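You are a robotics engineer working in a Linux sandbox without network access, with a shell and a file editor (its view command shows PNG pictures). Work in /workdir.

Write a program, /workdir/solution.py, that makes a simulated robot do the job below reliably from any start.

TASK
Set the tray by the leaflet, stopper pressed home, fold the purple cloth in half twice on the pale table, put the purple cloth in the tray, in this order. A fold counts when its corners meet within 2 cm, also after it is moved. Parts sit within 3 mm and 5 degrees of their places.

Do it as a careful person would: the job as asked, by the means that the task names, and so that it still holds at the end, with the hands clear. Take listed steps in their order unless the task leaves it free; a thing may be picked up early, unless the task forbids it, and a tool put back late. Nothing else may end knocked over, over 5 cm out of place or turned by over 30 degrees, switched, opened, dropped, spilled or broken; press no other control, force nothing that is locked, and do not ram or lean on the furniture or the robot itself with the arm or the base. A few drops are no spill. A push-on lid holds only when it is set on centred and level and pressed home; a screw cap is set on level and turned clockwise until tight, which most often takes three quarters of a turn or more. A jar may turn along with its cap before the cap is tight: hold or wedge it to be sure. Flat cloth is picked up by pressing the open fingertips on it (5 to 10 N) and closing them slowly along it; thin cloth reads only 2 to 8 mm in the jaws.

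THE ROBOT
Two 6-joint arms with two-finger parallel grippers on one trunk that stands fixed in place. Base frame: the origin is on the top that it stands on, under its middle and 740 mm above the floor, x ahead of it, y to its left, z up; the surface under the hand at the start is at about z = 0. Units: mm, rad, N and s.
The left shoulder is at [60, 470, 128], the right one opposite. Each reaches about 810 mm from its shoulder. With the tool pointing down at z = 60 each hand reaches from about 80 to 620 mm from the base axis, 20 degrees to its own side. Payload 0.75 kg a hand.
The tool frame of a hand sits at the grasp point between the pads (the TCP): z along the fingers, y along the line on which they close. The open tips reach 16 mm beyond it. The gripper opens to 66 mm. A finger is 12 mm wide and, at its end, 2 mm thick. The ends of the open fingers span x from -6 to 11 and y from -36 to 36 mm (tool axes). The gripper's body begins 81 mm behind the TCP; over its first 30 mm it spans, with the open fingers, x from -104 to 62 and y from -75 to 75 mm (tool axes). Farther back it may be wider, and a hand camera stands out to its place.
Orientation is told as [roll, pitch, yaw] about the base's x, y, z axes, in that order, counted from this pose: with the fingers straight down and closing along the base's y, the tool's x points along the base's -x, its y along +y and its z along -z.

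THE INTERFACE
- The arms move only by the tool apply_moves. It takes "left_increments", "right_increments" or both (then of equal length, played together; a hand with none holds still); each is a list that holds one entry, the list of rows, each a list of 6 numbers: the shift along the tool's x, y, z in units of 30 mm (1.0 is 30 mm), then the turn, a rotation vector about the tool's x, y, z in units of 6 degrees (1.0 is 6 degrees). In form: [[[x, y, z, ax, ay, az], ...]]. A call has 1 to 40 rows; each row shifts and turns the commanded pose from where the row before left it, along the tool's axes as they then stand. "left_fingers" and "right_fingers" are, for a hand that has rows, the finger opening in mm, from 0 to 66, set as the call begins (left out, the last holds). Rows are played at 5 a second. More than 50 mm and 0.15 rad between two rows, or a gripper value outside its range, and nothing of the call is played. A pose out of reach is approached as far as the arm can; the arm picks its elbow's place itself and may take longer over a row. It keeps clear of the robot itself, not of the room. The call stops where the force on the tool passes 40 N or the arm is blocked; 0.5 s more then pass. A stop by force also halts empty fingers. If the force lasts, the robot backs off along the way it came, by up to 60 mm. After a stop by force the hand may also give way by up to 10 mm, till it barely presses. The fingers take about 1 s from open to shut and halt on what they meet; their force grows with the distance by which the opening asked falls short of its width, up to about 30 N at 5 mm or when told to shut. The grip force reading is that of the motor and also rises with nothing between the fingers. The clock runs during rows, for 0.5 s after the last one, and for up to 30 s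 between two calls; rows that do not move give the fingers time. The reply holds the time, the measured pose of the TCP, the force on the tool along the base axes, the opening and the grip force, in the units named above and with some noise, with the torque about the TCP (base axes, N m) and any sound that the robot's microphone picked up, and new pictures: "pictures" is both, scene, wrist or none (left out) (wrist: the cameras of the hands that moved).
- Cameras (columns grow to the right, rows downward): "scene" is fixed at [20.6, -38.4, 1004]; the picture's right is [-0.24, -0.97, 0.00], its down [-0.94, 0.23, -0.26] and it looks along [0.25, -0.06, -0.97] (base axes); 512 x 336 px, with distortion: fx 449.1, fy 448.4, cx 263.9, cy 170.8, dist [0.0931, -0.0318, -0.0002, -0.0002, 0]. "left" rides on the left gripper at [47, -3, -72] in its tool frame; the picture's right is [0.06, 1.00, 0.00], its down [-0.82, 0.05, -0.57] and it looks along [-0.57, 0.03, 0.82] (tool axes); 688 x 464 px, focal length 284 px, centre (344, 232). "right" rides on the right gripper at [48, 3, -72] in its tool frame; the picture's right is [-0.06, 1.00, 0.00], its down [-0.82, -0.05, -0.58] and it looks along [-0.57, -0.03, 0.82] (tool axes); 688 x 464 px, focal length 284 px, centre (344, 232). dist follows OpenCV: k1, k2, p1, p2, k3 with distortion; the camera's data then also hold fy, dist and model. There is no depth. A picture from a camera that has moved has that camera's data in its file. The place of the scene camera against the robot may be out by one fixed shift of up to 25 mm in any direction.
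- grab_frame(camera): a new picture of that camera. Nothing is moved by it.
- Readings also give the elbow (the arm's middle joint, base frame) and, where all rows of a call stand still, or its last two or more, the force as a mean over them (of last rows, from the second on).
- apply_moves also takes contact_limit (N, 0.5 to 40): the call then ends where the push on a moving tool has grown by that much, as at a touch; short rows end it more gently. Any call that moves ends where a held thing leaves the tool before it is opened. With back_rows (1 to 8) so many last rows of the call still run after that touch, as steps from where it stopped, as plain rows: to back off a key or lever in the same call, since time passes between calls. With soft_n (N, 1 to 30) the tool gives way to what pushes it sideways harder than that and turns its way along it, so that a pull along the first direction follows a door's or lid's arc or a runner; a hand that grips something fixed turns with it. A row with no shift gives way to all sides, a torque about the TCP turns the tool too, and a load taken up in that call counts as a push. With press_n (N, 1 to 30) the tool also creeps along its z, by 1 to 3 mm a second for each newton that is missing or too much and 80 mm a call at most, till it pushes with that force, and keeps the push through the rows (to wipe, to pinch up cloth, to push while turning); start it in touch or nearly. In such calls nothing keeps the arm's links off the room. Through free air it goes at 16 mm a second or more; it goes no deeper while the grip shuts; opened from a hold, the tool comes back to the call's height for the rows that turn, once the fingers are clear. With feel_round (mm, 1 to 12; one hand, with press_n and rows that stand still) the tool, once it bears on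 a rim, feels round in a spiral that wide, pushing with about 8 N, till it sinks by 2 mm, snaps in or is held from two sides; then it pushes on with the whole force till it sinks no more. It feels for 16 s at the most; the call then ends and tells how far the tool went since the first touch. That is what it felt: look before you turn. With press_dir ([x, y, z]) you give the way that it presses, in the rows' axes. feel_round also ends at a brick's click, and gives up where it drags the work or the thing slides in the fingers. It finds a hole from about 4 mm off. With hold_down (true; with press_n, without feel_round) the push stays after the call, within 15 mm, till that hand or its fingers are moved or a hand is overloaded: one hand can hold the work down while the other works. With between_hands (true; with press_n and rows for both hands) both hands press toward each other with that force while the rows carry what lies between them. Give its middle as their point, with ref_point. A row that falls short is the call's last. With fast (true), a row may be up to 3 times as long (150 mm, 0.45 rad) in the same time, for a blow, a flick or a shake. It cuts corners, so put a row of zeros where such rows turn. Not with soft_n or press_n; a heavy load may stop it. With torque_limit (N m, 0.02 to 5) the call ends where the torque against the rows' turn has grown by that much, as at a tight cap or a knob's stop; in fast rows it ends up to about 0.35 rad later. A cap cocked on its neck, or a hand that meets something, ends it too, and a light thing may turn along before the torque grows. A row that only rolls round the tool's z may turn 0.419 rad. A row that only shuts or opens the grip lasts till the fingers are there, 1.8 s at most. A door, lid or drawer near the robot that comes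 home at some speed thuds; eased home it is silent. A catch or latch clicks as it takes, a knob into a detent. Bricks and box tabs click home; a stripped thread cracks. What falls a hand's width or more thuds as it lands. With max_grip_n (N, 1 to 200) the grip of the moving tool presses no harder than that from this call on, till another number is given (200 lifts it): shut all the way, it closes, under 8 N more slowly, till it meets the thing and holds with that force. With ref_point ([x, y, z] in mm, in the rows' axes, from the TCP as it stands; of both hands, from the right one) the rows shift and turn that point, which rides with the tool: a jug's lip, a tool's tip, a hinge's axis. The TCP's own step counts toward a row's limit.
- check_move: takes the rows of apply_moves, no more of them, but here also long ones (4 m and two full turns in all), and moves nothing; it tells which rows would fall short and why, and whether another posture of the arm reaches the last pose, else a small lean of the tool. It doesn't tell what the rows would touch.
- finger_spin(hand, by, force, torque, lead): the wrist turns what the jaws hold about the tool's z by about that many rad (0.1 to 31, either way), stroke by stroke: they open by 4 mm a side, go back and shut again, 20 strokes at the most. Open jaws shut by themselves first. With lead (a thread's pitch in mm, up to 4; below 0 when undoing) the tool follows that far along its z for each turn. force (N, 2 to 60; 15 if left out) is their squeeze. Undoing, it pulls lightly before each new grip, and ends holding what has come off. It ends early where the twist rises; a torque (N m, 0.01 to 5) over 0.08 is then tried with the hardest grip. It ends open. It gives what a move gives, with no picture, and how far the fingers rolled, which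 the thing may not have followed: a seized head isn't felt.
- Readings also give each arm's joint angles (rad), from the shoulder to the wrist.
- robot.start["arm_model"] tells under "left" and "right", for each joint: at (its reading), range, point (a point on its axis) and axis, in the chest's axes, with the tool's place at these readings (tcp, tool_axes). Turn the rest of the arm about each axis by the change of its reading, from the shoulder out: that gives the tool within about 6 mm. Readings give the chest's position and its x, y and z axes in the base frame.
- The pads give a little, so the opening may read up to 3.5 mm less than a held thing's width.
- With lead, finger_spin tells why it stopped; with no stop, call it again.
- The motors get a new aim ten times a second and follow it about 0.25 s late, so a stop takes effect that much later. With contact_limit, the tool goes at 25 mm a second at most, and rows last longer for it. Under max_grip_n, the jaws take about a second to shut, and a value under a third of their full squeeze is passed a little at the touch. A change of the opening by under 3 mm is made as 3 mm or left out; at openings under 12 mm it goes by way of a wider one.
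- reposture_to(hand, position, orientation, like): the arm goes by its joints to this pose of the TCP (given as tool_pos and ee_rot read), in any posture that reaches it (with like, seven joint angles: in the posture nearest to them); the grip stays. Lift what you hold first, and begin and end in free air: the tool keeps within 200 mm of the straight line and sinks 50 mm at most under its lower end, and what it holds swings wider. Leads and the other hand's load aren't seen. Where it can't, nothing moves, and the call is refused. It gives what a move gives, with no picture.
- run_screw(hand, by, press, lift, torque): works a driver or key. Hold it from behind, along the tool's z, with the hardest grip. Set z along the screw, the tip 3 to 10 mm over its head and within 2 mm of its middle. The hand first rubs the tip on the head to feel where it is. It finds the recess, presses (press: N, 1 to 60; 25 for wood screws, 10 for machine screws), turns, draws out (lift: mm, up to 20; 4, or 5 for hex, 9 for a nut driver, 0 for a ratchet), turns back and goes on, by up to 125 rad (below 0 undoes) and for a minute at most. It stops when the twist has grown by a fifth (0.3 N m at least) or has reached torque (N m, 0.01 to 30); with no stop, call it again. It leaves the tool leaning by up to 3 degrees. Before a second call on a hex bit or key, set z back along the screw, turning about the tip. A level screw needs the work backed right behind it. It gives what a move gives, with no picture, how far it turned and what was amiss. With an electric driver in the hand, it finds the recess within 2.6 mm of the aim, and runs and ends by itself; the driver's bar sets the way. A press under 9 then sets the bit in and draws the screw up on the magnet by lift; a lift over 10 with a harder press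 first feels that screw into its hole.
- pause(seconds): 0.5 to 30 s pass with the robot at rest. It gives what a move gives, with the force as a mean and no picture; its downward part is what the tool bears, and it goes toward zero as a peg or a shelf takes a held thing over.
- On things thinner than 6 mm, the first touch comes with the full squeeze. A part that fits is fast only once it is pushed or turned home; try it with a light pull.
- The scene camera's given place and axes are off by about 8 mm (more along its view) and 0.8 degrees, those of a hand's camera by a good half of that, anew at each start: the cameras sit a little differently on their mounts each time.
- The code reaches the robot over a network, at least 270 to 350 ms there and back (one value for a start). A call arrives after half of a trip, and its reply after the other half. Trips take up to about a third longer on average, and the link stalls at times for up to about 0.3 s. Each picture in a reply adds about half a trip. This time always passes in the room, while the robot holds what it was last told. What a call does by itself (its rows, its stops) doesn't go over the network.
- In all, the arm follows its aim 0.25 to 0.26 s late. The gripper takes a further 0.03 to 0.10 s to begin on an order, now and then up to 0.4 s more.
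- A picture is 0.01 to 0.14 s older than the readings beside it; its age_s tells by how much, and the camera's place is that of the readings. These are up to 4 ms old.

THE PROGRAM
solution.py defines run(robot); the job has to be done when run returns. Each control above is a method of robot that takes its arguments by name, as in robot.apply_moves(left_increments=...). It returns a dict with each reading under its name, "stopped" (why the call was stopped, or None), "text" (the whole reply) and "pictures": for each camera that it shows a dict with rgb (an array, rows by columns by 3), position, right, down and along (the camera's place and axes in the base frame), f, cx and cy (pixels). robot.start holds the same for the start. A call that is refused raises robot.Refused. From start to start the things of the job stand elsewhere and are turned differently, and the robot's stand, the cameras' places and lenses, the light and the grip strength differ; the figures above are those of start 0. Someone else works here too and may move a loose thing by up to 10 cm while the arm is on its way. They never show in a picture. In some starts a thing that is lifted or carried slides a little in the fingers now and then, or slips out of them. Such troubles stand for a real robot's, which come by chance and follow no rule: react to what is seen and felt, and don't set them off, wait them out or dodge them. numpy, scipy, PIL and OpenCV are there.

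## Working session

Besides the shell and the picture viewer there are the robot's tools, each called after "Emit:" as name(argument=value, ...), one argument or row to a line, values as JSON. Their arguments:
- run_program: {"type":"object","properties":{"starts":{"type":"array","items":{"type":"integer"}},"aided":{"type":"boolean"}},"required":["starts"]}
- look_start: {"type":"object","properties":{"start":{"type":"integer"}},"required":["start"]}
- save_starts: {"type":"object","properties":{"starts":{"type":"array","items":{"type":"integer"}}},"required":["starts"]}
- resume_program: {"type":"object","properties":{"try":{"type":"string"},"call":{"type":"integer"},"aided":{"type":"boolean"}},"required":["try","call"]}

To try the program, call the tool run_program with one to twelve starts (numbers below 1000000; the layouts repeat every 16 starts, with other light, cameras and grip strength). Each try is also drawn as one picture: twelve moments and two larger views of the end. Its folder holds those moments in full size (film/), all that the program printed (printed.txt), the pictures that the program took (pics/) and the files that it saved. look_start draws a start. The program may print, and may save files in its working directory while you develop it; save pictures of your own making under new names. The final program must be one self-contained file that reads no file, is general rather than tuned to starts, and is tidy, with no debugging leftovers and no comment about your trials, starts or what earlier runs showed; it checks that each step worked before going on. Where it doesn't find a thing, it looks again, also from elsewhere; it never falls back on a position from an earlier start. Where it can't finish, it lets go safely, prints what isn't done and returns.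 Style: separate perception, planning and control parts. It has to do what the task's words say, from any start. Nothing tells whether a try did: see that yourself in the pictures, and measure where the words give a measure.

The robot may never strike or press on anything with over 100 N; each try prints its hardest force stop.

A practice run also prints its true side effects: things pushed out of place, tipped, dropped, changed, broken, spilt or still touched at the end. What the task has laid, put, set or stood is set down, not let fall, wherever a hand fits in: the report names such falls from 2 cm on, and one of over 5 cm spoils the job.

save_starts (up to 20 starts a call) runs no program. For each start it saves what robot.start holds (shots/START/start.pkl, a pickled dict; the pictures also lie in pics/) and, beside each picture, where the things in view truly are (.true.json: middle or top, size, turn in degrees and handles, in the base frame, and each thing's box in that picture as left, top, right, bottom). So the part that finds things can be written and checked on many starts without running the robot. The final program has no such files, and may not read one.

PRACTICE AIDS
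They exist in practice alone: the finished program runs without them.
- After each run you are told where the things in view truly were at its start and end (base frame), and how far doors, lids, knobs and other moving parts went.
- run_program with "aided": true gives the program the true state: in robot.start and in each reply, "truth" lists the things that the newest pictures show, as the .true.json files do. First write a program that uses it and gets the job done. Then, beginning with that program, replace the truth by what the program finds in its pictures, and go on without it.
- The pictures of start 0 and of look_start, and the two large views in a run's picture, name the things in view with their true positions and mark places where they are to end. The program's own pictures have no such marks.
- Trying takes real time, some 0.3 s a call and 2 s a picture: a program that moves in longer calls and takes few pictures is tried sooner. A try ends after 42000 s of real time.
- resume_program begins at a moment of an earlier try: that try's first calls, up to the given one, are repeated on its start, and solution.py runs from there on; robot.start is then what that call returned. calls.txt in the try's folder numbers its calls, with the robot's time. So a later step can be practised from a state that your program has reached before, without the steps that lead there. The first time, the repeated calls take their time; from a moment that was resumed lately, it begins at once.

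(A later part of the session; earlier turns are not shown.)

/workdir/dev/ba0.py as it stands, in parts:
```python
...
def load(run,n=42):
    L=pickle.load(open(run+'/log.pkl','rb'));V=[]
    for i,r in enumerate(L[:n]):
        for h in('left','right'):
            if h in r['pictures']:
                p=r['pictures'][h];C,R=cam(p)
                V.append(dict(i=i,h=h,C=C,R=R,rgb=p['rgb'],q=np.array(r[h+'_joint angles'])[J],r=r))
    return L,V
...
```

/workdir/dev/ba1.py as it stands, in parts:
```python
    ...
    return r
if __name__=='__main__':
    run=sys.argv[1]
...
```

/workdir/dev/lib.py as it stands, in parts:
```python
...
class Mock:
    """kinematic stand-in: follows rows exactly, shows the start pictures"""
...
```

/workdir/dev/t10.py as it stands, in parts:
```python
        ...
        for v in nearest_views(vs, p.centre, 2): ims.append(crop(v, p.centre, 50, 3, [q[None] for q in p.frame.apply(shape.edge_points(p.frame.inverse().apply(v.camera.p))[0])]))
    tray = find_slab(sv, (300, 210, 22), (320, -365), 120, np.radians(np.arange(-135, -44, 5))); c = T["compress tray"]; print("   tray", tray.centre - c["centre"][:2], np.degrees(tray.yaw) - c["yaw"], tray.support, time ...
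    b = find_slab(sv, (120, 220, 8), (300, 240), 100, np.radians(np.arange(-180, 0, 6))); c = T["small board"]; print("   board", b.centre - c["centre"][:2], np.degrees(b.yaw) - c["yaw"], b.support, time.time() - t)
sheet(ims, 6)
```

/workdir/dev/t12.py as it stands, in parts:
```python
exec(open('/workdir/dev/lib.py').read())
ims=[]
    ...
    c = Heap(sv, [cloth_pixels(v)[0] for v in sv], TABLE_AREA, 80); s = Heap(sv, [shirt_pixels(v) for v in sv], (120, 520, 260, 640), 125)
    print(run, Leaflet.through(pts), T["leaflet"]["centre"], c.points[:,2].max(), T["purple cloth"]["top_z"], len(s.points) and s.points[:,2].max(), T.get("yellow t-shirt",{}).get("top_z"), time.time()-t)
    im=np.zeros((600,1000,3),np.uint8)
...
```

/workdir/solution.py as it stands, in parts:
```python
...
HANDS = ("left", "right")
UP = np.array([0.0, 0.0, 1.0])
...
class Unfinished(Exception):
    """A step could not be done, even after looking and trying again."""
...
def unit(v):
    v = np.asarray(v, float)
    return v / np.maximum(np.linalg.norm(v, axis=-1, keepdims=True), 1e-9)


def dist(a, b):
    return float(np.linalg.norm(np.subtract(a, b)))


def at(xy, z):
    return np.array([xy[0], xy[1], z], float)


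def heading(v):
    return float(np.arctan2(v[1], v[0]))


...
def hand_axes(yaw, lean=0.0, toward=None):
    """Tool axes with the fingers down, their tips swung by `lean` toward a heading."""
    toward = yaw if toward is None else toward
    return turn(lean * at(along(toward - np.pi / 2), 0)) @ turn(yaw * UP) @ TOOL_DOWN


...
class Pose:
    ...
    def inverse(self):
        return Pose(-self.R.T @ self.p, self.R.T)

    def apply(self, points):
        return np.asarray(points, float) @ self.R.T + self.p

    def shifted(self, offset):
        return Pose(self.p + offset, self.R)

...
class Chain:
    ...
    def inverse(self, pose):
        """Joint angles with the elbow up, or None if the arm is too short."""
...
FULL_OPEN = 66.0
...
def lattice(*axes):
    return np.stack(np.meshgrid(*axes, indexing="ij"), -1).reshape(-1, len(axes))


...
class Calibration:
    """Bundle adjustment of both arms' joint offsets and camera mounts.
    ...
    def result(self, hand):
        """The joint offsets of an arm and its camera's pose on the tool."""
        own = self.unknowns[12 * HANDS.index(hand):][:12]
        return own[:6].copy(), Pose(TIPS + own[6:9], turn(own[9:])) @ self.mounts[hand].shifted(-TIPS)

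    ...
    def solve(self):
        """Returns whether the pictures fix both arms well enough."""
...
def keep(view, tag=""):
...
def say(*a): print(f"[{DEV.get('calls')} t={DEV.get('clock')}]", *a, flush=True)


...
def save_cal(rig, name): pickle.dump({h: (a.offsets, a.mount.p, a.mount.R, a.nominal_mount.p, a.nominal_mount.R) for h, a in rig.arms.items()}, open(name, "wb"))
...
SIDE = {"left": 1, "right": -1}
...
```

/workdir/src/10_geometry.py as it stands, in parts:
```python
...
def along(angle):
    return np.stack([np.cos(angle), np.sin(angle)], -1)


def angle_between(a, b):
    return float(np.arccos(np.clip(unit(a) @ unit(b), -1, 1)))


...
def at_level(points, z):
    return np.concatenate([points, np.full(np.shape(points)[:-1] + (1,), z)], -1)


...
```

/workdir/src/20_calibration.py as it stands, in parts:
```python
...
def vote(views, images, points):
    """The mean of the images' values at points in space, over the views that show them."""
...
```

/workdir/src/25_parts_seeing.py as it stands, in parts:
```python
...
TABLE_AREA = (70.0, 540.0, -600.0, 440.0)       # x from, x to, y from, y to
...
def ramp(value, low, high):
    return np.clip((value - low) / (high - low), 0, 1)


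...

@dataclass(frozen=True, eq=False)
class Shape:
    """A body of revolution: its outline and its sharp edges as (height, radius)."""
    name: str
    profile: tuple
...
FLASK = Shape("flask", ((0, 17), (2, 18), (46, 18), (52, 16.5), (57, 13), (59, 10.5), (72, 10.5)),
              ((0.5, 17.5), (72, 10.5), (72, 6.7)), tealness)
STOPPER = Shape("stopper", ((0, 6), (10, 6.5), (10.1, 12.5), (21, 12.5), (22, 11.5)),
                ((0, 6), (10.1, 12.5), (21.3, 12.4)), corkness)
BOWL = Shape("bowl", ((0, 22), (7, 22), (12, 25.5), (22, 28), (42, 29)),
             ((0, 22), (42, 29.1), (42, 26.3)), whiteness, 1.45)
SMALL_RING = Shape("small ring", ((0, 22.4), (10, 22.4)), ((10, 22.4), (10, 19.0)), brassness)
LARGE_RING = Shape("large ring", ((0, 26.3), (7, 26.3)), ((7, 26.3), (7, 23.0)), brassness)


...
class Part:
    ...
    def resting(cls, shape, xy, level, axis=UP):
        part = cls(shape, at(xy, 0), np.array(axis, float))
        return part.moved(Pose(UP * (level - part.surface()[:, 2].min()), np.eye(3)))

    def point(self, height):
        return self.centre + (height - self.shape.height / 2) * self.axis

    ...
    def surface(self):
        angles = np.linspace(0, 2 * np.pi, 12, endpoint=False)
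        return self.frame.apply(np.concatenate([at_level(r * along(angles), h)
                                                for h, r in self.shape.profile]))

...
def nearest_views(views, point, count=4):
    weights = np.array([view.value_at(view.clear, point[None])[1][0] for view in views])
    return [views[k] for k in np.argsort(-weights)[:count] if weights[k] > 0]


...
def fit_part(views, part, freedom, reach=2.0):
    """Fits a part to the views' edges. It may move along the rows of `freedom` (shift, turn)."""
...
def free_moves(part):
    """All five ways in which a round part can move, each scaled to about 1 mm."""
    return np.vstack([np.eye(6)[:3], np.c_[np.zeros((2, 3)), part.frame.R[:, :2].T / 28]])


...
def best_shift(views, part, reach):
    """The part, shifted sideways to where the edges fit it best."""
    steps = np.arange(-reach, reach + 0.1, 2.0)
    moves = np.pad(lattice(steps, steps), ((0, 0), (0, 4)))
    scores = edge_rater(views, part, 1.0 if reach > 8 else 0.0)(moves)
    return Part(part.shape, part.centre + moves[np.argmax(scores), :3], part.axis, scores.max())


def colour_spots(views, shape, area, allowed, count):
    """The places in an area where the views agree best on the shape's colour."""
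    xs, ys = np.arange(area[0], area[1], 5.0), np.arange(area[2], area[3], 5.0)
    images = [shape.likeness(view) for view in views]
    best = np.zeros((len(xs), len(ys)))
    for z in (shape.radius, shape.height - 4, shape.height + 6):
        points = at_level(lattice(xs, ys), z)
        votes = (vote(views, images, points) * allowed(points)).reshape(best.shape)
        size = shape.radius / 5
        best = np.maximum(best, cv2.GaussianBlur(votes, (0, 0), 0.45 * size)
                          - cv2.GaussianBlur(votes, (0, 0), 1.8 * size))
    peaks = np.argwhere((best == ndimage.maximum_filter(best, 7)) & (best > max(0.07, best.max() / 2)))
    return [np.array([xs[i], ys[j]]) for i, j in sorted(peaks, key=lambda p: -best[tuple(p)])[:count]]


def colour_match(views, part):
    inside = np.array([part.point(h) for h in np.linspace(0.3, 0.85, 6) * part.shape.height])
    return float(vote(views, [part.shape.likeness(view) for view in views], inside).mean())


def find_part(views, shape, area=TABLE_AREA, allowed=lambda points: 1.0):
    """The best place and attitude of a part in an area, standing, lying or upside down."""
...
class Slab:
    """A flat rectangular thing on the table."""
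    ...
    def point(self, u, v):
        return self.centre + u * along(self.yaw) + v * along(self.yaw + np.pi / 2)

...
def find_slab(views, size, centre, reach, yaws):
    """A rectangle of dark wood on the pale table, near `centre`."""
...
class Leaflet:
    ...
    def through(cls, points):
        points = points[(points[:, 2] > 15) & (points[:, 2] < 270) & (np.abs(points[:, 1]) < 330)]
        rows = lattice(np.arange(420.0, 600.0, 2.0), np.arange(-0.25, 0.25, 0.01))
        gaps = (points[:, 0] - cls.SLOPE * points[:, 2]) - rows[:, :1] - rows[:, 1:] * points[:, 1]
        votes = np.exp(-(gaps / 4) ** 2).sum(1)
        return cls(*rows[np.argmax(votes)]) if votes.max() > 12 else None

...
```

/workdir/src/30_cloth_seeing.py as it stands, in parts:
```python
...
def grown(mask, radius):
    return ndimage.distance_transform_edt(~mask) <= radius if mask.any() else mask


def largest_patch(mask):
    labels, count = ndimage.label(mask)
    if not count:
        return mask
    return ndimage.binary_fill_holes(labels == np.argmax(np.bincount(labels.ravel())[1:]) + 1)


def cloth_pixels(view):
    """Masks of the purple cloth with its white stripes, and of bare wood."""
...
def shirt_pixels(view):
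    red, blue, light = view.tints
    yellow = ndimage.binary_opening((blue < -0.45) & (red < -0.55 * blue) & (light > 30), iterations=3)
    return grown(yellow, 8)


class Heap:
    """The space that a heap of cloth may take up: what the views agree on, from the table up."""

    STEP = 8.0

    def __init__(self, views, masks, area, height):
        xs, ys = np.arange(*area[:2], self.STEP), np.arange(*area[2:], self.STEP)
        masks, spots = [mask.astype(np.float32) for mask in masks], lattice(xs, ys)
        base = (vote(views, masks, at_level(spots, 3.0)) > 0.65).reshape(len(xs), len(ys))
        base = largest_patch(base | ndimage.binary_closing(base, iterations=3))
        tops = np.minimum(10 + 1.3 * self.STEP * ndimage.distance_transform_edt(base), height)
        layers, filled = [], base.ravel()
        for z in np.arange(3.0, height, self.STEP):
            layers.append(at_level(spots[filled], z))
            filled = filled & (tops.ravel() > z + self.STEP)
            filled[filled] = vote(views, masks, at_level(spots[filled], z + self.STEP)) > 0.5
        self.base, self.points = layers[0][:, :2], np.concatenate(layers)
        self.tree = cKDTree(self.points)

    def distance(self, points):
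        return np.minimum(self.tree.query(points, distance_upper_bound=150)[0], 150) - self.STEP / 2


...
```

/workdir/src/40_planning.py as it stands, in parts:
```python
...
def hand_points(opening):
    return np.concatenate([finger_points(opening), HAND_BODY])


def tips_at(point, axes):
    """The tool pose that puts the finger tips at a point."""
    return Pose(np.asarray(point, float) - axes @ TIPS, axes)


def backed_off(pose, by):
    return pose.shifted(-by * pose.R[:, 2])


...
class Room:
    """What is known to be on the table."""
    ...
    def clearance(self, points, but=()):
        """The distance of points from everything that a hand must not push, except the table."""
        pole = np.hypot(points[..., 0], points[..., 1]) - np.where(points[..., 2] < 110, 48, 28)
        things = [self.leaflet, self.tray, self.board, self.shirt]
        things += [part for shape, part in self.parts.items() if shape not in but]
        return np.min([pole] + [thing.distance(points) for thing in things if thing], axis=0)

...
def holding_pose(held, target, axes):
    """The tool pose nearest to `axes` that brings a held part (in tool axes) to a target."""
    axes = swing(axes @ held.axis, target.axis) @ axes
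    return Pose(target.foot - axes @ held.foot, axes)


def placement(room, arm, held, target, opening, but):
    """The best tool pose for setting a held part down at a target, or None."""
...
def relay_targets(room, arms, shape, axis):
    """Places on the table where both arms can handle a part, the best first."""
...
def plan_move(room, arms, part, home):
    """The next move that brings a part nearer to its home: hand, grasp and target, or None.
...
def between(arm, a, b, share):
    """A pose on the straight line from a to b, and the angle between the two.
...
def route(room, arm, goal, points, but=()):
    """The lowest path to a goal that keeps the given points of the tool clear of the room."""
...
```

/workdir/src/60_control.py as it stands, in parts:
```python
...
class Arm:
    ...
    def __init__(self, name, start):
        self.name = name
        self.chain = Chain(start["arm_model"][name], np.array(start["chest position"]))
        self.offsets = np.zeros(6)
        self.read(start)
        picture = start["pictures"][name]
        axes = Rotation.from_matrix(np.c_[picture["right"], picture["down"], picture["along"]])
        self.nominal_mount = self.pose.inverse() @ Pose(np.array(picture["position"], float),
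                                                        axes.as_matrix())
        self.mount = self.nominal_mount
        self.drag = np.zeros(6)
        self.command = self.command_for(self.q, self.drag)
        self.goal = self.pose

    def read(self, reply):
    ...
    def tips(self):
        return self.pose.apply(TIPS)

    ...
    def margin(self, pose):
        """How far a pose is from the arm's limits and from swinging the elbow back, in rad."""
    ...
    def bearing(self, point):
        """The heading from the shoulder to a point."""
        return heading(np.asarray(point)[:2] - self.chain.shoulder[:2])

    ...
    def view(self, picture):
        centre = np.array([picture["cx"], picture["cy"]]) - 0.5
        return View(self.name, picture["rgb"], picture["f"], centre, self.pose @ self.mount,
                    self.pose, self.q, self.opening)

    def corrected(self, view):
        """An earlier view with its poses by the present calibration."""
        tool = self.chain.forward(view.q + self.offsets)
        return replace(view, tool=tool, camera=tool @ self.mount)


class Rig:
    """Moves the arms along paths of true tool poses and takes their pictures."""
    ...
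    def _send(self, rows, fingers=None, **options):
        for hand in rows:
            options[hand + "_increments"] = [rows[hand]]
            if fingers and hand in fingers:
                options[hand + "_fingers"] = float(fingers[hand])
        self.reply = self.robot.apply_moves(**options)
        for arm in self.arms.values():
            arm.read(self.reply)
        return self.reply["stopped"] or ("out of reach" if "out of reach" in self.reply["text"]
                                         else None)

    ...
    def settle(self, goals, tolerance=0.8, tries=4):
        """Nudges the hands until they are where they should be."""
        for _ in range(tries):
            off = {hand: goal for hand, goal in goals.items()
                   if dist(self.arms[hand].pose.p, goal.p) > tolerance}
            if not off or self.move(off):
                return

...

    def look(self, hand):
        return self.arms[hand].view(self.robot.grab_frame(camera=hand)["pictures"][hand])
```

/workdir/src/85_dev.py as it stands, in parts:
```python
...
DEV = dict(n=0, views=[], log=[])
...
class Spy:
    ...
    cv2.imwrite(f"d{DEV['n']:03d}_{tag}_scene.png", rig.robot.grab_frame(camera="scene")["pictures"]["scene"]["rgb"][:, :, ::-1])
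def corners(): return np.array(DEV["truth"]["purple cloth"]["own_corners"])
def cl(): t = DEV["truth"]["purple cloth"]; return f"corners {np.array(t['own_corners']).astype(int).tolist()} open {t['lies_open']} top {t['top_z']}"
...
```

View /workdir/v/a.png

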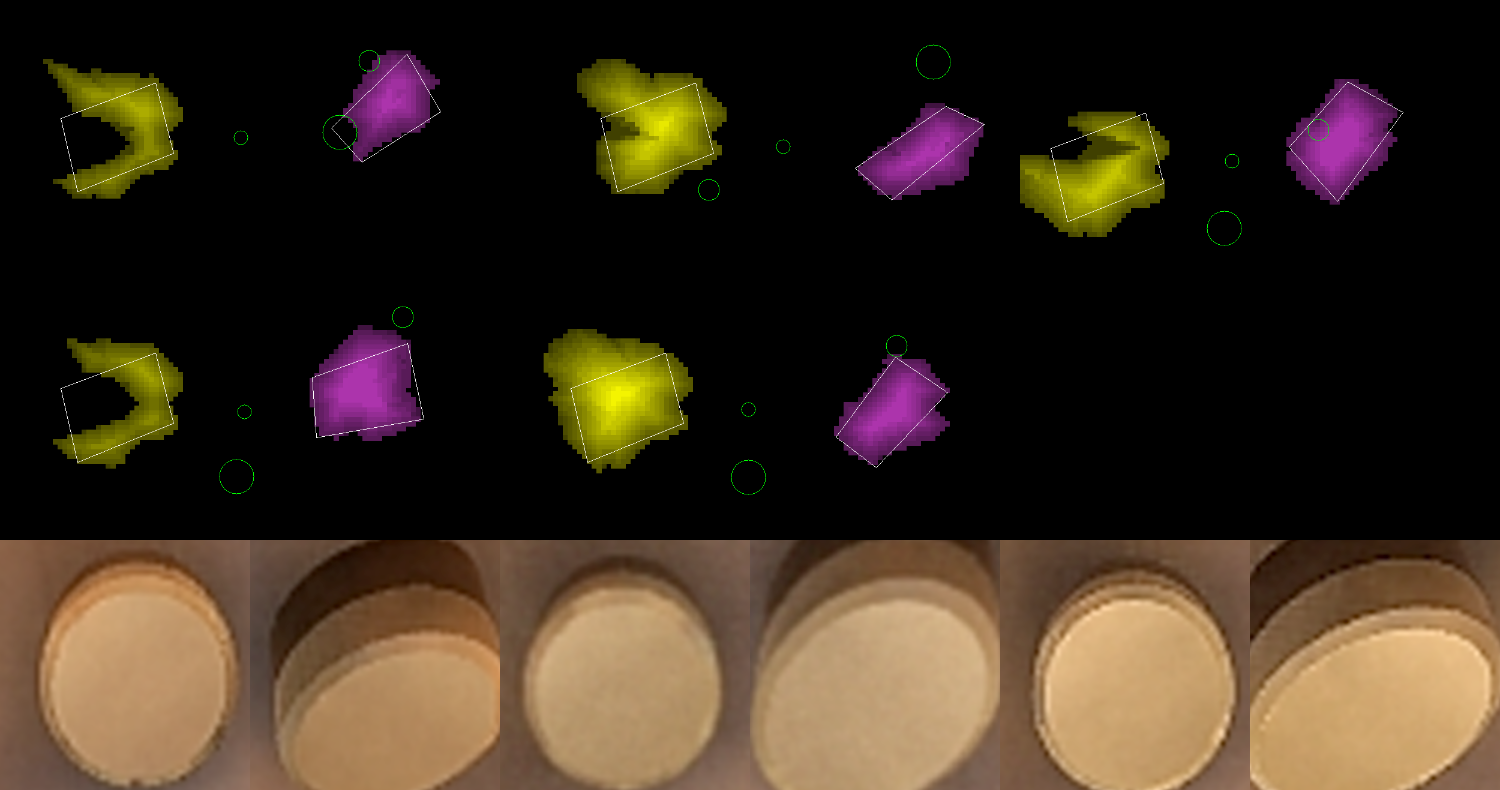

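```bash
cd /workdir && python3 - <<'E'
p='/workdir/src/30_cloth_seeing.py'; s=open(p).read()
i=s.index("class Heap:"); j=s.index("    def distance(self, points):")
s=s[:i]+'''class Heap:
    """The space that a heap of cloth may take up: a mound over the footprint that the views show."""

    STEP = 8.0

    def __init__(self, views, masks, area, height, smoothing):
        xs, ys = np.arange(*area[:2], self.STEP), np.arange(*area[2:], self.STEP)
        spots = lattice(xs, ys)
        base = (vote(views, masks, at_level(spots, 3.0)) > 0.65).reshape(len(xs), len(ys))
        base = largest_patch(~grown(~grown(largest_patch(base), smoothing), smoothing))
        tops = np.minimum(10 + 1.3 * self.STEP * ndimage.distance_transform_edt(base), height) * base
        self.base = spots[base.ravel()]
        self.tree = cKDTree(np.concatenate([at_level(spots[tops.ravel() > z], z)
                                            for z in np.arange(3.0, height, self.STEP)]))

'''+s[j:]
open(p,'w').write(s)
p='/workdir/src/25_parts_seeing.py'; s=open(p).read()
s=s.replace('''(21, 12.5), (22, 11.5)),
                ((0, 6), (10.1, 12.5), (21.3, 12.4)), corkness)''','''(20.5, 12.5), (22, 11.2)),
                ((0, 6), (10.1, 12.5), (20.5, 12.5), (22, 11.2)), corkness)''')
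s=s.replace('''def colour_spots(''','''def refit(views, part, reach=8):
    """A part that is known to be near a place, fitted anew. One that stands is set plumb."""
    part = best_shift(views, part, reach)
    if part.shape in RINGS:
        return fit_part(views, part, np.eye(6)[:3])
    part = fit_part(views, part, free_moves(part), 3.0)
    if part.tilt < 0.06:
        part = fit_part(views, Part(part.shape, part.centre), np.eye(6)[:3], 1.0)
    part.support *= ramp(colour_match(views, part), 0.0, 0.4)
    return part


def held_part(view, guess):
    """A part in the fingers, in tool axes, from that hand's picture."""
    x, y, z = view.tool.R.T
    part = guess.moved(view.tool)
    part = part.moved(Pose(-y * (part.centre - view.tool.p) @ y * np.ones(3) * 0, np.eye(3)))
    freedom = np.array([[*x, 0, 0, 0], [*z, 0, 0, 0], [*y / 2, 0, 0, 0], [0, 0, 0, *y / 28]])
    part = fit_part([view], part, freedom, 4.0)
    return part.moved(view.tool.inverse())


def colour_spots(''')
s=s.replace('''    part = part.moved(Pose(-y * (part.centre - view.tool.p) @ y * np.ones(3) * 0, np.eye(3)))
''','')
s=s.replace('''

@dataclass
class Part:''','''
RINGS = {SMALL_RING: (102, 55), LARGE_RING: (102, -42)}      # places in the tray's own axes
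SEATS = {FLASK: SMALL_RING, STOPPER: FLASK, BOWL: LARGE_RING}


@dataclass
class Part:''',1).replace("brassness)\n\nRINGS","brassness)\nRINGS")
s=s.replace('''@dataclass
class Leaflet:''','''def find_tray(views):
    """The tray, with its first axis toward the end that holds the rings, and the rings."""
    tray = find_slab(views, (300, 210, 22), (320, -365), 130, np.radians(np.arange(-135, -44, 5)))
    rings = {}
    for shape, place in RINGS.items():
        ring = Part.resting(shape, tray.point(*place), TRAY_FLOOR)
        rings[shape] = refit(nearest_views(views, ring.centre), ring, 14)
    small, large = rings[SMALL_RING], rings[LARGE_RING]
    if min(small.support, large.support) > 0.35 and abs(dist(small.foot, large.foot) - 97) < 4:
        tray.centre = tray.centre + small.foot[:2] - tray.point(*RINGS[SMALL_RING])
    return tray, rings


def find_board(views):
    return find_slab(views, (120, 220, 8), (300, 240), 110, np.radians(np.arange(-180, 0, 6)))


@dataclass
class Leaflet:''')
open(p,'w').write(s)
E
cat > src/65_crew.py <<'E'
# =============================================================================
# Control: looking round and travelling
# =============================================================================

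# Survey poses of the left hand: x, y, z, yaw, lean and its heading. The right hand mirrors them.
SURVEY = [(340, 170, 190, -0.3, 0.45, -0.4), (240, 150, 250, -0.7, 0.25, -0.7),
          (170, 190, 240, 0.1, 0.0, 0.0), (300, 265, 240, -0.3, 0.3, -0.2),
          (290, 350, 230, -1.5, 0.0, 0.0), (400, 330, 190, -1.0, 0.3, -1.4),
          (340, 290, 240, 0.5, 0.15, -2.2), (320, 170, 160, 0.4, 0.45, -0.1)]
SECOND_SURVEY = [(330, 160, 175, -0.9, 0.4, -0.2), (280, 180, 200, 0.7, 0.45, 0.1),
                 (200, 160, 220, -1.3, 0.15, -1.0), (250, 280, 220, -0.9, 0.35, -0.6),
                 (350, 370, 200, -0.2, 0.2, -0.8), (360, 240, 180, -0.6, 0.5, -0.5)]


class Crew:
    """Both arms together with what they know of the room."""

    def __init__(self, robot):
        self.rig = Rig(robot)
        self.arms = self.rig.arms
        self.room = None

    def look_round(self, poses):
        views = []
        for x, y, z, yaw, lean, toward in poses:
            self.rig.move({hand: Pose(np.array([x, side * y - 30.0, z]),
                                      hand_axes(side * yaw, lean, side * toward))
                           for hand, side in SIDE.items()},
                          fingers=dict.fromkeys(HANDS, FULL_OPEN), pictures="wrist")
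            views += [self.arms[hand].view(self.rig.reply["pictures"][hand]) for hand in HANDS]
            [keep(v, "survey") for v in views[-2:]]  #D
        return views

    def calibrate(self):
        """Finds the true poses of hands and cameras, and the leaflet. Returns the views taken."""
        views = []
        for poses in (SURVEY, SECOND_SURVEY):
            views += self.look_round(poses)
            fit = Calibration(views, {hand: arm.chain for hand, arm in self.arms.items()},
                              {hand: arm.nominal_mount for hand, arm in self.arms.items()})
            good = fit.solve()
            leaflet = None if fit.points is None else Leaflet.through(fit.points)
            say("cal", good, leaflet, len(fit.points), fit.doubt[:, 3:5].max(0) * 1000)  #D
            if good and leaflet:
                break
        if not leaflet:
            raise Unfinished("the leaflet cannot be seen")
        for hand, arm in self.arms.items():
            arm.offsets, arm.mount = fit.result(hand)
        save_cal(self.rig, "cal.pkl")  #D
        self.room = Room(leaflet)
        return [self.arms[view.hand].corrected(view) for view in views]

    def map_room(self, views):
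        """Notes the tray, the board and the two heaps of cloth."""
        room = self.room
        room.tray, rings = find_tray(views)
        room.parts.update(rings)
        room.board = find_board(views)
        room.shirt = Heap(views, [shirt_pixels(view) for view in views], (40, 640, 180, 760), 125, 9)
        self.map_cloth(views)

    def map_cloth(self, views):
        self.room.cloth = Heap(views, [cloth_pixels(view)[0] for view in views], TABLE_AREA, 80, 2)

    def survey(self, poses=SURVEY):
        """Looks at the whole table again."""
        self.park(*HANDS)
        views = self.look_round(poses)
        self.map_room(views)
        return views

    def travel(self, hand, goal, held=None, opening=None, but=(), **options):
        """Takes a hand to a pose by a clear route. Returns why it stopped early, or None."""
        arm = self.arms[hand]
        points = hand_points(max(arm.opening, opening or 0))
        if held:
            points, but = np.concatenate([points, held.surface()]), [held.shape, *but]
        return self.rig.move({hand: route(self.room, arm, goal, points, but)},
                             step=25 if held else 40,
                             fingers=None if opening is None else {hand: opening}, **options)

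    def park(self, *hands):
        """Takes hands out of the way, each to its own side."""
        for hand in hands:
            goal = Pose(np.array([310.0, SIDE[hand] * 430, 215]), hand_axes(-0.3 * SIDE[hand]))
            if dist(self.arms[hand].pose.p, goal.p) > 20:
                self.travel(hand, goal)

    def look(self, hand, pose, **options):
        self.travel(hand, pose, pictures="wrist", rest=2, **options)
        keep(self.arms[hand].view(self.rig.reply["pictures"][hand]), "look")  #D
        return self.arms[hand].view(self.rig.reply["pictures"][hand])

    def inspect(self, hand, pose, **options):
        """Pictures of the spot at a pose's finger tips: from both sides, then from behind it."""
        arm, views = self.arms[hand], []
        points = hand_points(FULL_OPEN)
        for offset in ((-20, 45, -75), (-20, -45, -75), (-10, 0, -60)):
            stand = Pose(pose.apply(offset), pose.R)
            if not offset[1] or (arm.margin(stand) > 0.04 and
                                 self.room.clearance(stand.apply(points), options.get("but", ())).min() > 8):
                views.append(self.look(hand, stand, **options))
        return views

    def press_down(self, hand, pose, lag, deepest=9.0):
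        """Lowers a hand to a pose and on until it trails by `lag`. Returns its height over the pose."""
        arm, depth = self.arms[hand], lag + 0.5
        while True:
            stop = self.rig.move({hand: pose.shifted(-depth * UP)}, step=4, touching=True)
            height = arm.pose.p[2] - pose.p[2]
            if stop or height + depth > lag or depth >= deepest:
                return height
            depth = min(lag + 1.5 - height, deepest)


E
cat > src/70_tray_work.py <<'E'
# =============================================================================
# Control: setting the tray
# =============================================================================

SURE = 0.42         # support from which a fit is believed


class TrayWork:
    """Puts flask, stopper and bowl in their places, as the leaflet shows them."""

    def __init__(self, crew, views):
        self.crew, self.rig, self.arms, self.room = crew, crew.rig, crew.arms, crew.room
        self.note_parts(views, SEATS)

    # ---- finding -------------------------------------------------------------

    def note_parts(self, views, shapes, area=TABLE_AREA):
        """Records where the views show these parts; one that they do not show is forgotten."""
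        def allowed(points):
            return (self.room.leaflet.distance(points) > 5) & (np.hypot(*points.T[:2]) > 70)

        for shape in shapes:
            part = find_part(views, shape, area, allowed)
            self.room.parts.pop(shape, None)
            if part and part.support > 0.2:
                self.room.parts[shape] = part
            say("found", show(part))  #D

    def search(self, shape, views):
        """Looks for a part that is not where it was: near that place, then on the whole table."""
        last = self.room.parts.get(shape)
        if last and views:
            x, y = last.centre[:2]
            self.note_parts(views, [shape], (x - 140, x + 140, y - 140, y + 140))
            part = self.room.parts.get(shape)
            if part and part.support > SURE:
                return
        self.note_parts(self.crew.survey(), [shape])

    def home(self, shape):
        seat = self.room.parts.get(SEATS[shape])
        if seat is None:
            raise Unfinished(f"the {SEATS[shape].name} cannot be found")
        foot = seat.top - 10 * UP if shape is STOPPER else seat.foot
        return Part(shape, foot + shape.height / 2 * UP)

    def is_home(self, shape):
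        part, home = self.room.parts.get(shape), self.home(shape)
        return bool(part and part.support > SURE and part.tilt < 0.08
                    and dist(part.foot[:2], home.foot[:2]) < 2.5 and part.foot[2] < home.foot[2] + 4)

    # ---- taking and putting --------------------------------------------------

    def take(self, hand, part, grasp):
        """Grips and lifts a part. Returns it in tool axes, or None after noting where it is now."""
        arm, shape = self.arms[hand], part.shape
        self.crew.park(OTHER[hand])
        views = self.crew.inspect(hand, grasp.pose, opening=FULL_OPEN)
        seen = refit(views, part)
        say("seen", hand, show(seen), "last", round(refit(views[-1:], seen, 2).support, 2))  #D
        if min(seen.support, refit(views[-1:], seen, 2).support) < min(SURE, 0.7 * part.support):
            self.search(shape, views[-1:])
            return None
        self.room.parts[shape] = seen
        if angle_between(seen.axis, part.axis) > 0.2:
            return None
        held = part.moved(grasp.pose.inverse())
        pose = holding_pose(held, seen, grasp.pose.R)
        near = backed_off(pose, min(shape.height / 2 + 18, 45))
        self.rig.move({hand: near}, fingers={hand: grasp.opening}, rest=2)
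        self.rig.settle({hand: near}, 1.0, 3)
        stop = self.rig.move({hand: pose}, step=8)
        self.rig.settle({hand: pose}, 0.9, 2)
        if not stop and dist(arm.pose.p, pose.p) < 4:
            held = seen.moved(arm.pose.inverse())
            self.rig.fingers({hand: 0})
            say("gripped", arm.pose.p - pose.p, arm.opening, arm.grip)  #D
            if abs(arm.opening + 1.5 - grasp.width) < 4:
                self.rig.move({hand: arm.pose.shifted(30 * UP)}, step=10)
                if arm.opening > grasp.width - 6:
                    return Part(shape, held.centre * (1, 0, 1), unit(held.axis * (1, 0, 1)))
        say("take failed", stop, arm.pose.p - pose.p, arm.opening)  #D
        self.let_go(hand, grasp.opening)
        self.search(shape, [self.rig.look(hand)])
        return None

    def let_go(self, hand, opening):
        arm = self.arms[hand]
        self.rig.fingers({hand: min(arm.opening + 8, opening)}, rows=2)
        self.rig.fingers({hand: opening}, rows=1)
        self.rig.move({hand: backed_off(arm.pose, 60)}, step=15)

    def put(self, hand, held, target, grasp, homeward):
        """Sets a held part down at a target and notes where it has come to rest."""
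        arm, shape = self.arms[hand], held.shape
        but = [shape, SEATS[shape]] if homeward else [shape]
        pose = placement(self.room, arm, held, target, grasp.opening, but)
        if pose is None:
            pose, homeward = arm.pose.shifted(-30 * UP), False
            target = held.moved(pose)
        if homeward:
            target = self.aim_home(hand, held, pose)
        else:
            self.crew.travel(hand, pose.shifted(25 * UP), held)
        for attempt in range(4):
            if arm.opening < grasp.width - 6:
                break
            if target is None:
                target, homeward = relay_targets(self.room, self.arms, shape, UP)[0], False
                pose = placement(self.room, arm, held, target, grasp.opening, [shape])
                self.crew.travel(hand, pose.shifted(25 * UP), held)
            held = self.hover(hand, held, target, 15)
            pose = holding_pose(held, target, arm.pose.R)
            height = self.lower(hand, pose, homeward)
            say("lowered", attempt, arm.pose.p - pose.p, arm.force, arm.opening)  #D
            if height < 3.5 or not homeward or attempt == 3:
                break
            self.rig.move({hand: arm.pose.shifted(15 * UP)}, step=8)
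            target = self.aim_home(hand, held, pose)
        self.room.parts[shape] = held.moved(arm.pose)
        self.let_go(hand, grasp.opening)
        self.check(hand, shape)

    def aim_home(self, hand, held, pose):
        """Measures a held part's seat from close by. Returns the target, or None if it is gone."""
        kind = SEATS[held.shape]
        for _ in range(2):
            views = self.crew.inspect(hand, pose, held=held)
            seat = refit(views, self.room.parts[kind])
            if seat.support < SURE:
                seat = refit(views, best_shift(views[-1:], seat, 110))
            moved = seat.centre - self.room.parts[kind].centre
            say("seat", show(seat), moved)  #D
            if seat.support < SURE or seat.tilt > 0.08:
                return None
            self.room.parts[kind] = seat
            if np.linalg.norm(moved) < 12:
                break
            pose = pose.shifted(moved)
        return self.home(held.shape)

    def hover(self, hand, held, target, height):
        """Holds a part just over a target and sees how it sits in the fingers by now."""
        for _ in range(3):
            self.rig.move({hand: holding_pose(held, target, self.arms[hand].pose.R).shifted(height * UP)},
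                          step=15, pictures="wrist")
            seen = held_part(self.arms[hand].view(self.rig.reply["pictures"][hand]), held)
            keep(self.arms[hand].view(self.rig.reply["pictures"][hand]), "held"); say("held", seen.centre - held.centre, np.degrees(seen.axis - held.axis), round(seen.support, 2))  #D
            if seen.support < 0.3:
                break
            held, shift = seen, dist(seen.foot, held.foot)
            if shift < 3:
                break
        return held

    def lower(self, hand, pose, exactly):
        """Lowers a held part until it bears. Returns how far above the pose that was."""
        for height in (13, 6) if exactly else (6,):
            self.rig.move({hand: pose.shifted(height * UP)}, step=4)
            self.rig.settle({hand: pose.shifted(height * UP)}, 0.6 if height > 10 else 1.5, 4)
            say("  over", height, self.arms[hand].pose.p - pose.p)  #D
        return self.crew.press_down(hand, pose, 1.8)

    def check(self, hand, shape):
        """Looks at a part from where the hand has drawn back to, and from one side."""
        arm, part = self.arms[hand], self.room.parts[shape]
        self.rig.fingers({hand: FULL_OPEN}, rows=2)
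        views = [self.rig.look(hand)]
        keep(views[0], "check")  #D
        stand = Pose(arm.pose.apply((-20, 40, -15)), arm.pose.R)
        if arm.margin(stand) > 0.04:
            views.append(self.crew.look(hand, stand))
        self.room.parts[shape] = seen = refit(views, part)
        say("check", show(seen), seen.foot - self.home(shape).foot)  #D
        if seen.support < SURE:
            self.search(shape, views)

    # ---- the steps -----------------------------------------------------------

    def bring_home(self, shape, move_cloth):
        cloth_moves = 0
        for _ in range(12):
            if self.is_home(shape):
                return
            part = self.room.parts.get(shape)
            move = part and plan_move(self.room, self.arms, part, self.home(shape))
            hidden = not move or part.support < SURE and shape is not FLASK
            covered = move and move[1].in_cloth and shape is not FLASK
            say("plan", shape.name, move and (move[0], round(move[1].merit, 2), move[1].width, move[1].in_cloth, round(move[1].pose.yaw, 1), move[1].pose.R[:, 2], move[2].foot, round(move[2].tilt, 1)))  #D
            if (hidden or covered) and cloth_moves < 3 and (
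                    not part or self.room.cloth.distance(part.centre) < 60):
                cloth_moves += 1
                move_cloth(part)
                self.note_parts(self.crew.survey(), [s for s in SEATS if s is shape or not self.is_home(s)])
            elif not move:
                self.note_parts(self.crew.survey(SECOND_SURVEY), [shape])
            else:
                hand, grasp, target = move
                held = self.take(hand, part, grasp)
                if held:
                    self.put(hand, held, target, grasp, dist(target.foot, self.home(shape).foot) < 1)
        raise Unfinished(f"the {shape.name} is not in its place")

    def press_stopper(self):
        """Presses the stopper home with the shut finger tips and checks that it has gone in."""
        arm = self.arms["right"]
        for force in (24, 30):
            top = self.room.parts[STOPPER].top
            pose = tips_at(top, hand_axes(arm.bearing(top)))
            self.crew.travel("right", pose.shifted(25 * UP), opening=8)
            self.rig.settle({"right": pose.shifted(8 * UP)}, 0.8)
            before = self.crew.press_down("right", pose, 1.5)
            self.rig.press("right", force)
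            say("pressed", before, arm.pose.p - pose.p, arm.force, arm.tips[2] - self.room.parts[FLASK].top[2])  #D
            self.rig.move({"right": pose.shifted(60 * UP)}, step=10)
            self.check("right", STOPPER)
            if self.room.parts[STOPPER].foot[2] < self.home(STOPPER).foot[2] + 1.5:
                return True
        return False


E
python3 - <<'E'
p='/workdir/src/60_control.py'; s=open(p).read()
s=s.replace('''    def look(self, hand):''','''    def press(self, hand, force, rows=15):
        """Pushes along the fingers with a force, for a few seconds."""
        self._send({hand: [[0.0] * 6] * rows}, press_n=force)
        self.recommand(hand)

    def look(self, hand):''')
open(p,'w').write(s)
E
grep -n "def rebase" -A14 src/60_control.py | head -5; python3 - <<'E'
import pickle
print(pickle.load(open('/workdir/shots/0/start.pkl','rb')).keys())
E
grep -rn "press_n" runs/*/solution.py | head -3; ls runs
```

```text
91:    def rebase(self, before, played):
92-        """After a free move, works out from the readings where in its dead band each joint is."""
93-        if played:
94-            change = played[-1] - played[max(len(played) - 3, 0)] if len(played) > 2 else 0 * before
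95-            moved = self.q - before
dict_keys(['stopped', 'text', 'clock', 'left_tool_pos', 'left_ee_rot', 'left_wrist_force', 'left_ft_torque', 'left_opening', 'left_finger_force', 'left_joint angles', 'left_elbow', 'right_tool_pos', 'right_ee_rot', 'right_wrist_force', 'right_ft_torque', 'right_opening', 'right_finger_force', 'right_joint angles', 'right_elbow', 'chest position', 'chest axes', 'pictures', 'arm_model'])
runs/004_start3/solution.py:609:        rig.fingers({h: 66}, rows=8, press_n=6); say("  press", a.pose.p - at(xy, 0), a.force); print(rig.reply["text"][-300:] if xy[0] == 200 else "")
002_start0
003_start0
003_start14
003_start3
004_start3
005_start11
006_start11
007_start11
008_start11
009_start11
010_start11
011_start11
012_start11
013_start11
014_start11
015_start11
016_start11
017_start11
018_start11
019_start11
020_start11
021_start11
022_start11
023_start11
024_start11
025_start2
026_start0
026_start1
026_start10
026_start15
026_start5
026_start7
027_start1
027_start15
027_start5
027_start7
```

```bash
cd /workdir && sed -i 's/        self.recommand(hand)/        self.arms[hand].rebase(None, None)/' src/60_control.py && cat >> src/85_dev.py <<'E'
NAMES = {"flask": "teal flask", "stopper": "cork stopper", "bowl": "dipping bowl"}
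def show(p):
    if p is None: return "None"
    t = (DEV.get("truth") or {}).get(NAMES.get(p.shape.name))
    return f"{p.shape.name} {p.centre} tilt {np.degrees(p.tilt):.0f} sup {p.support:.2f}" + (f" | err {p.centre - t['centre']} tilt {t['tilt']}" if t else "")
E
cat > dev/r1.py <<'E'
def run(robot):
    robot = Spy(robot); crew = Crew(robot); views = crew.calibrate(); crew.map_room(views)
    say(crew.room.tray, crew.room.board, [show(p) for p in crew.room.parts.values()])
    work = TrayWork(crew, views)
    def move_cloth(part): raise Unfinished("cloth in the way")
    work.bring_home(FLASK, move_cloth); work.bring_home(STOPPER, move_cloth); say("PRESSED", work.press_stopper()); work.bring_home(BOWL, move_cloth)
    crew.park(*HANDS)
E
cat > dev/dry.py <<'E'
exec(open('/workdir/dev/lib.py').read())
import json, traceback
os.chdir('/tmp')
def keep(v, tag=""): return v
quiet = len(sys.argv) > 2
_say = say
def say(*a):
    if not quiet or a[0] in ("plan",): _say(*a)
def truth(k):
    T = {}
    for c in ("scene", "left", "right"):
        for t in json.load(open(f'/workdir/shots/{k}/pics/000_{c}.true.json'))["things"]: T[t["name"]] = t
    return T
def fake_heap(t, h):
    H = Heap.__new__(Heap); c = np.array(t["corners"])[:, :2]; g = lattice(np.arange(0, 700, 8.), np.arange(-400, 700, 8.))
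    d = np.array([cv2.pointPolygonTest(c.astype(np.float32), tuple(map(float, p)), True) for p in g]); H.base = g[d > 0]
    H.tree = cKDTree(np.concatenate([at_level(g[(d > 0) & (10 + 1.3 * d > z)], z) for z in np.arange(3., h, 8)])); return H
def fake_crew(k):
    T = truth(k); crew = Crew(Mock(k)); L = T["leaflet"]; sl = -np.tan(np.radians(L["yaw"] + 90))
    room = crew.room = Room(Leaflet(L["centre"][0] - 96 - sl * L["centre"][1], sl))
    t = T["compress tray"]; room.tray = Slab((300, 210, 22), np.array(t["centre"][:2]), np.radians(t["yaw"]))
    if "small board" in T: t = T["small board"]; room.board = Slab((120, 220, 8), np.array(t["centre"][:2]), np.radians(t["yaw"]))
    room.cloth = fake_heap(T["purple cloth"], 80)
    if "yellow t-shirt" in T: room.shirt = fake_heap(T["yellow t-shirt"], 125)
    for s, pl in RINGS.items(): room.parts[s] = Part.resting(s, room.tray.point(*pl), 8); room.parts[s].support = .7
    for s in SEATS:
        t = T.get(NAMES[s.name]); 
        if t: a = np.radians(t["tilt"]); room.parts[s] = Part(s, np.array(t["centre"]), at(np.sin(a) * along(np.radians(t["yaw"])), np.cos(a)), .7)
    return crew, T
if __name__ == "__main__":
    def refit(views, part, reach=8): return replace(part, support=.7)
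    def held_part(view, guess): return replace(guess, support=.7)
    TrayWork.note_parts = lambda *a, **k: None
    _take = TrayWork.take
    def take(s, hand, part, grasp):
        m = s.rig.robot; m.width = grasp.width - 1.5; return _take(s, hand, part, grasp)
    TrayWork.take = take
    _am = Mock.apply_moves
    def am(s, **kw):
        for h in HANDS:
            if kw.get(h + "_fingers") == 0: kw[h + "_fingers"] = getattr(s, "width", 2)
        return _am(s, **kw)
    Mock.apply_moves = am
    for k in eval(sys.argv[1]):
        crew, T = fake_crew(k); print("== layout", k); t0 = time.time()
        try:
            for p in SURVEY + SECOND_SURVEY + SURVEY[:1]:
                crew.look_round([p])
                for a in crew.arms.values():
                    g = crew.room.clearance(a.pose.apply(hand_points(66))).min()
                    if g < 15: print("survey gap", p, g)
            w = TrayWork(crew, [])
            def mc(part): print("  move cloth"); crew.room.cloth = fake_heap(dict(corners=[[300, -50, 0], [400, -50, 0], [400, -150, 0], [300, -150, 0]]), 60); crew.map_room = lambda v: None
            for s in SEATS:
                if s in crew.room.parts: w.bring_home(s, mc)
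                if s is STOPPER and s in crew.room.parts: w.press_stopper()
            print("  ok rows", crew.rig.robot.rows, "t %.0f" % (time.time() - t0))
        except Exception as e: print("  EXC", repr(e), [f.name + ":" + str(f.lineno) for f in traceback.extract_tb(e.__traceback__)][1:])
E
python3 dev/dry.py "[0]"
```

```text
== layout 0
  EXC Unfinished('the right hand cannot reach [ 233. -270.  220.]') ['look_round:1356', 'move:1293', 'commands_for:1200']
```

```bash
cd /workdir && cat > dev/t14.py <<'E'
import sys; sys.argv = ["", "[]"]; __name__ = "x"
exec(open('/workdir/dev/dry.py').read())
crew, T = fake_crew(0); crew.room = Room(Leaflet(455, 0))
def P(h, p): x, y, z, yaw, lean, tw = p; s = SIDE[h]; return Pose(np.array([x, s * y - 30., z]), hand_axes(s * yaw, lean, s * tw))
def seg(a, b):
    out = []
    for h, arm in crew.arms.items():
        ps = [between(arm, P(h, a), P(h, b), t)[0] for t in np.linspace(0, 1, 12)]
        out += [round(min(arm.margin(p) for p in ps), 2), round(min(crew.room.clearance(p.apply(hand_points(66))).min() for p in ps))]
    d = min(cKDTree(P("left", b).apply(hand_points(66))).query(P("right", b).apply(hand_points(66)))[0])
    return out, round(d)
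S2 = [(330, 160, 175, -0.9, 0.4, -0.2), (280, 180, 200, 0.5, 0.35, -0.2), (210, 150, 220, -1.3, 0.15, -1.0), (290, 230, 220, -0.9, 0.3, -0.6), (380, 340, 200, -0.2, 0.1, -0.8), (360, 240, 180, -0.6, 0.4, -0.5)]
park = (310, 430, 215, -0.3, 0, 0)
for L in ([park] + SURVEY + S2 + [park], [park, S2[0]], [SURVEY[-1], park]):
    for a, b in zip(L, L[1:]): print(b, *seg(a, b))
E
python3 dev/t14.py
```

```text
(340, 170, 190, -0.3, 0.45, -0.4) [np.float64(0.18), 168, np.float64(0.17), 168] 209
(240, 150, 250, -0.7, 0.25, -0.7) [np.float64(0.38), 151, np.float64(0.22), 168] 167
(170, 190, 240, 0.1, 0.0, 0.0) [np.float64(0.32), 139, np.float64(0.15), 175] 225
(300, 265, 240, -0.3, 0.3, -0.2) [np.float64(0.2), 141, np.float64(0.1), 177] 379
(290, 350, 230, -1.5, 0.0, 0.0) [np.float64(0.18), 216, np.float64(0.11), 216] 489
(400, 330, 190, -1.0, 0.3, -1.4) [np.float64(0.19), 101, np.float64(0.17), 101] 528
(340, 290, 240, 0.5, 0.15, -2.2) [np.float64(0.29), 101, np.float64(0.25), 101] 440
(320, 170, 160, 0.4, 0.45, -0.1) [np.float64(0.32), 162, np.float64(0.25), 162] 186
(330, 160, 175, -0.9, 0.4, -0.2) [np.float64(0.46), 162, np.float64(0.31), 162] 146
(280, 180, 200, 0.5, 0.35, -0.2) [np.float64(0.37), 162, np.float64(0.22), 162] 211
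(210, 150, 220, -1.3, 0.15, -1.0) [np.float64(0.37), 133, np.float64(0.22), 170] 114
(290, 230, 220, -0.9, 0.3, -0.6) [np.float64(0.23), 133, np.float64(0.13), 170] 307
(380, 340, 200, -0.2, 0.1, -0.8) [np.float64(0.23), 128, np.float64(0.13), 128] 533
(360, 240, 180, -0.6, 0.4, -0.5) [np.float64(0.29), 128, np.float64(0.22), 128] 354
(310, 430, 215, -0.3, 0, 0) [np.float64(0.19), 141, np.float64(0.18), 141] 699
(330, 160, 175, -0.9, 0.4, -0.2) [np.float64(0.19), 162, np.float64(0.17), 162] 146
(310, 430, 215, -0.3, 0, 0) [np.float64(0.18), 174, np.float64(0.15), 174] 699
```

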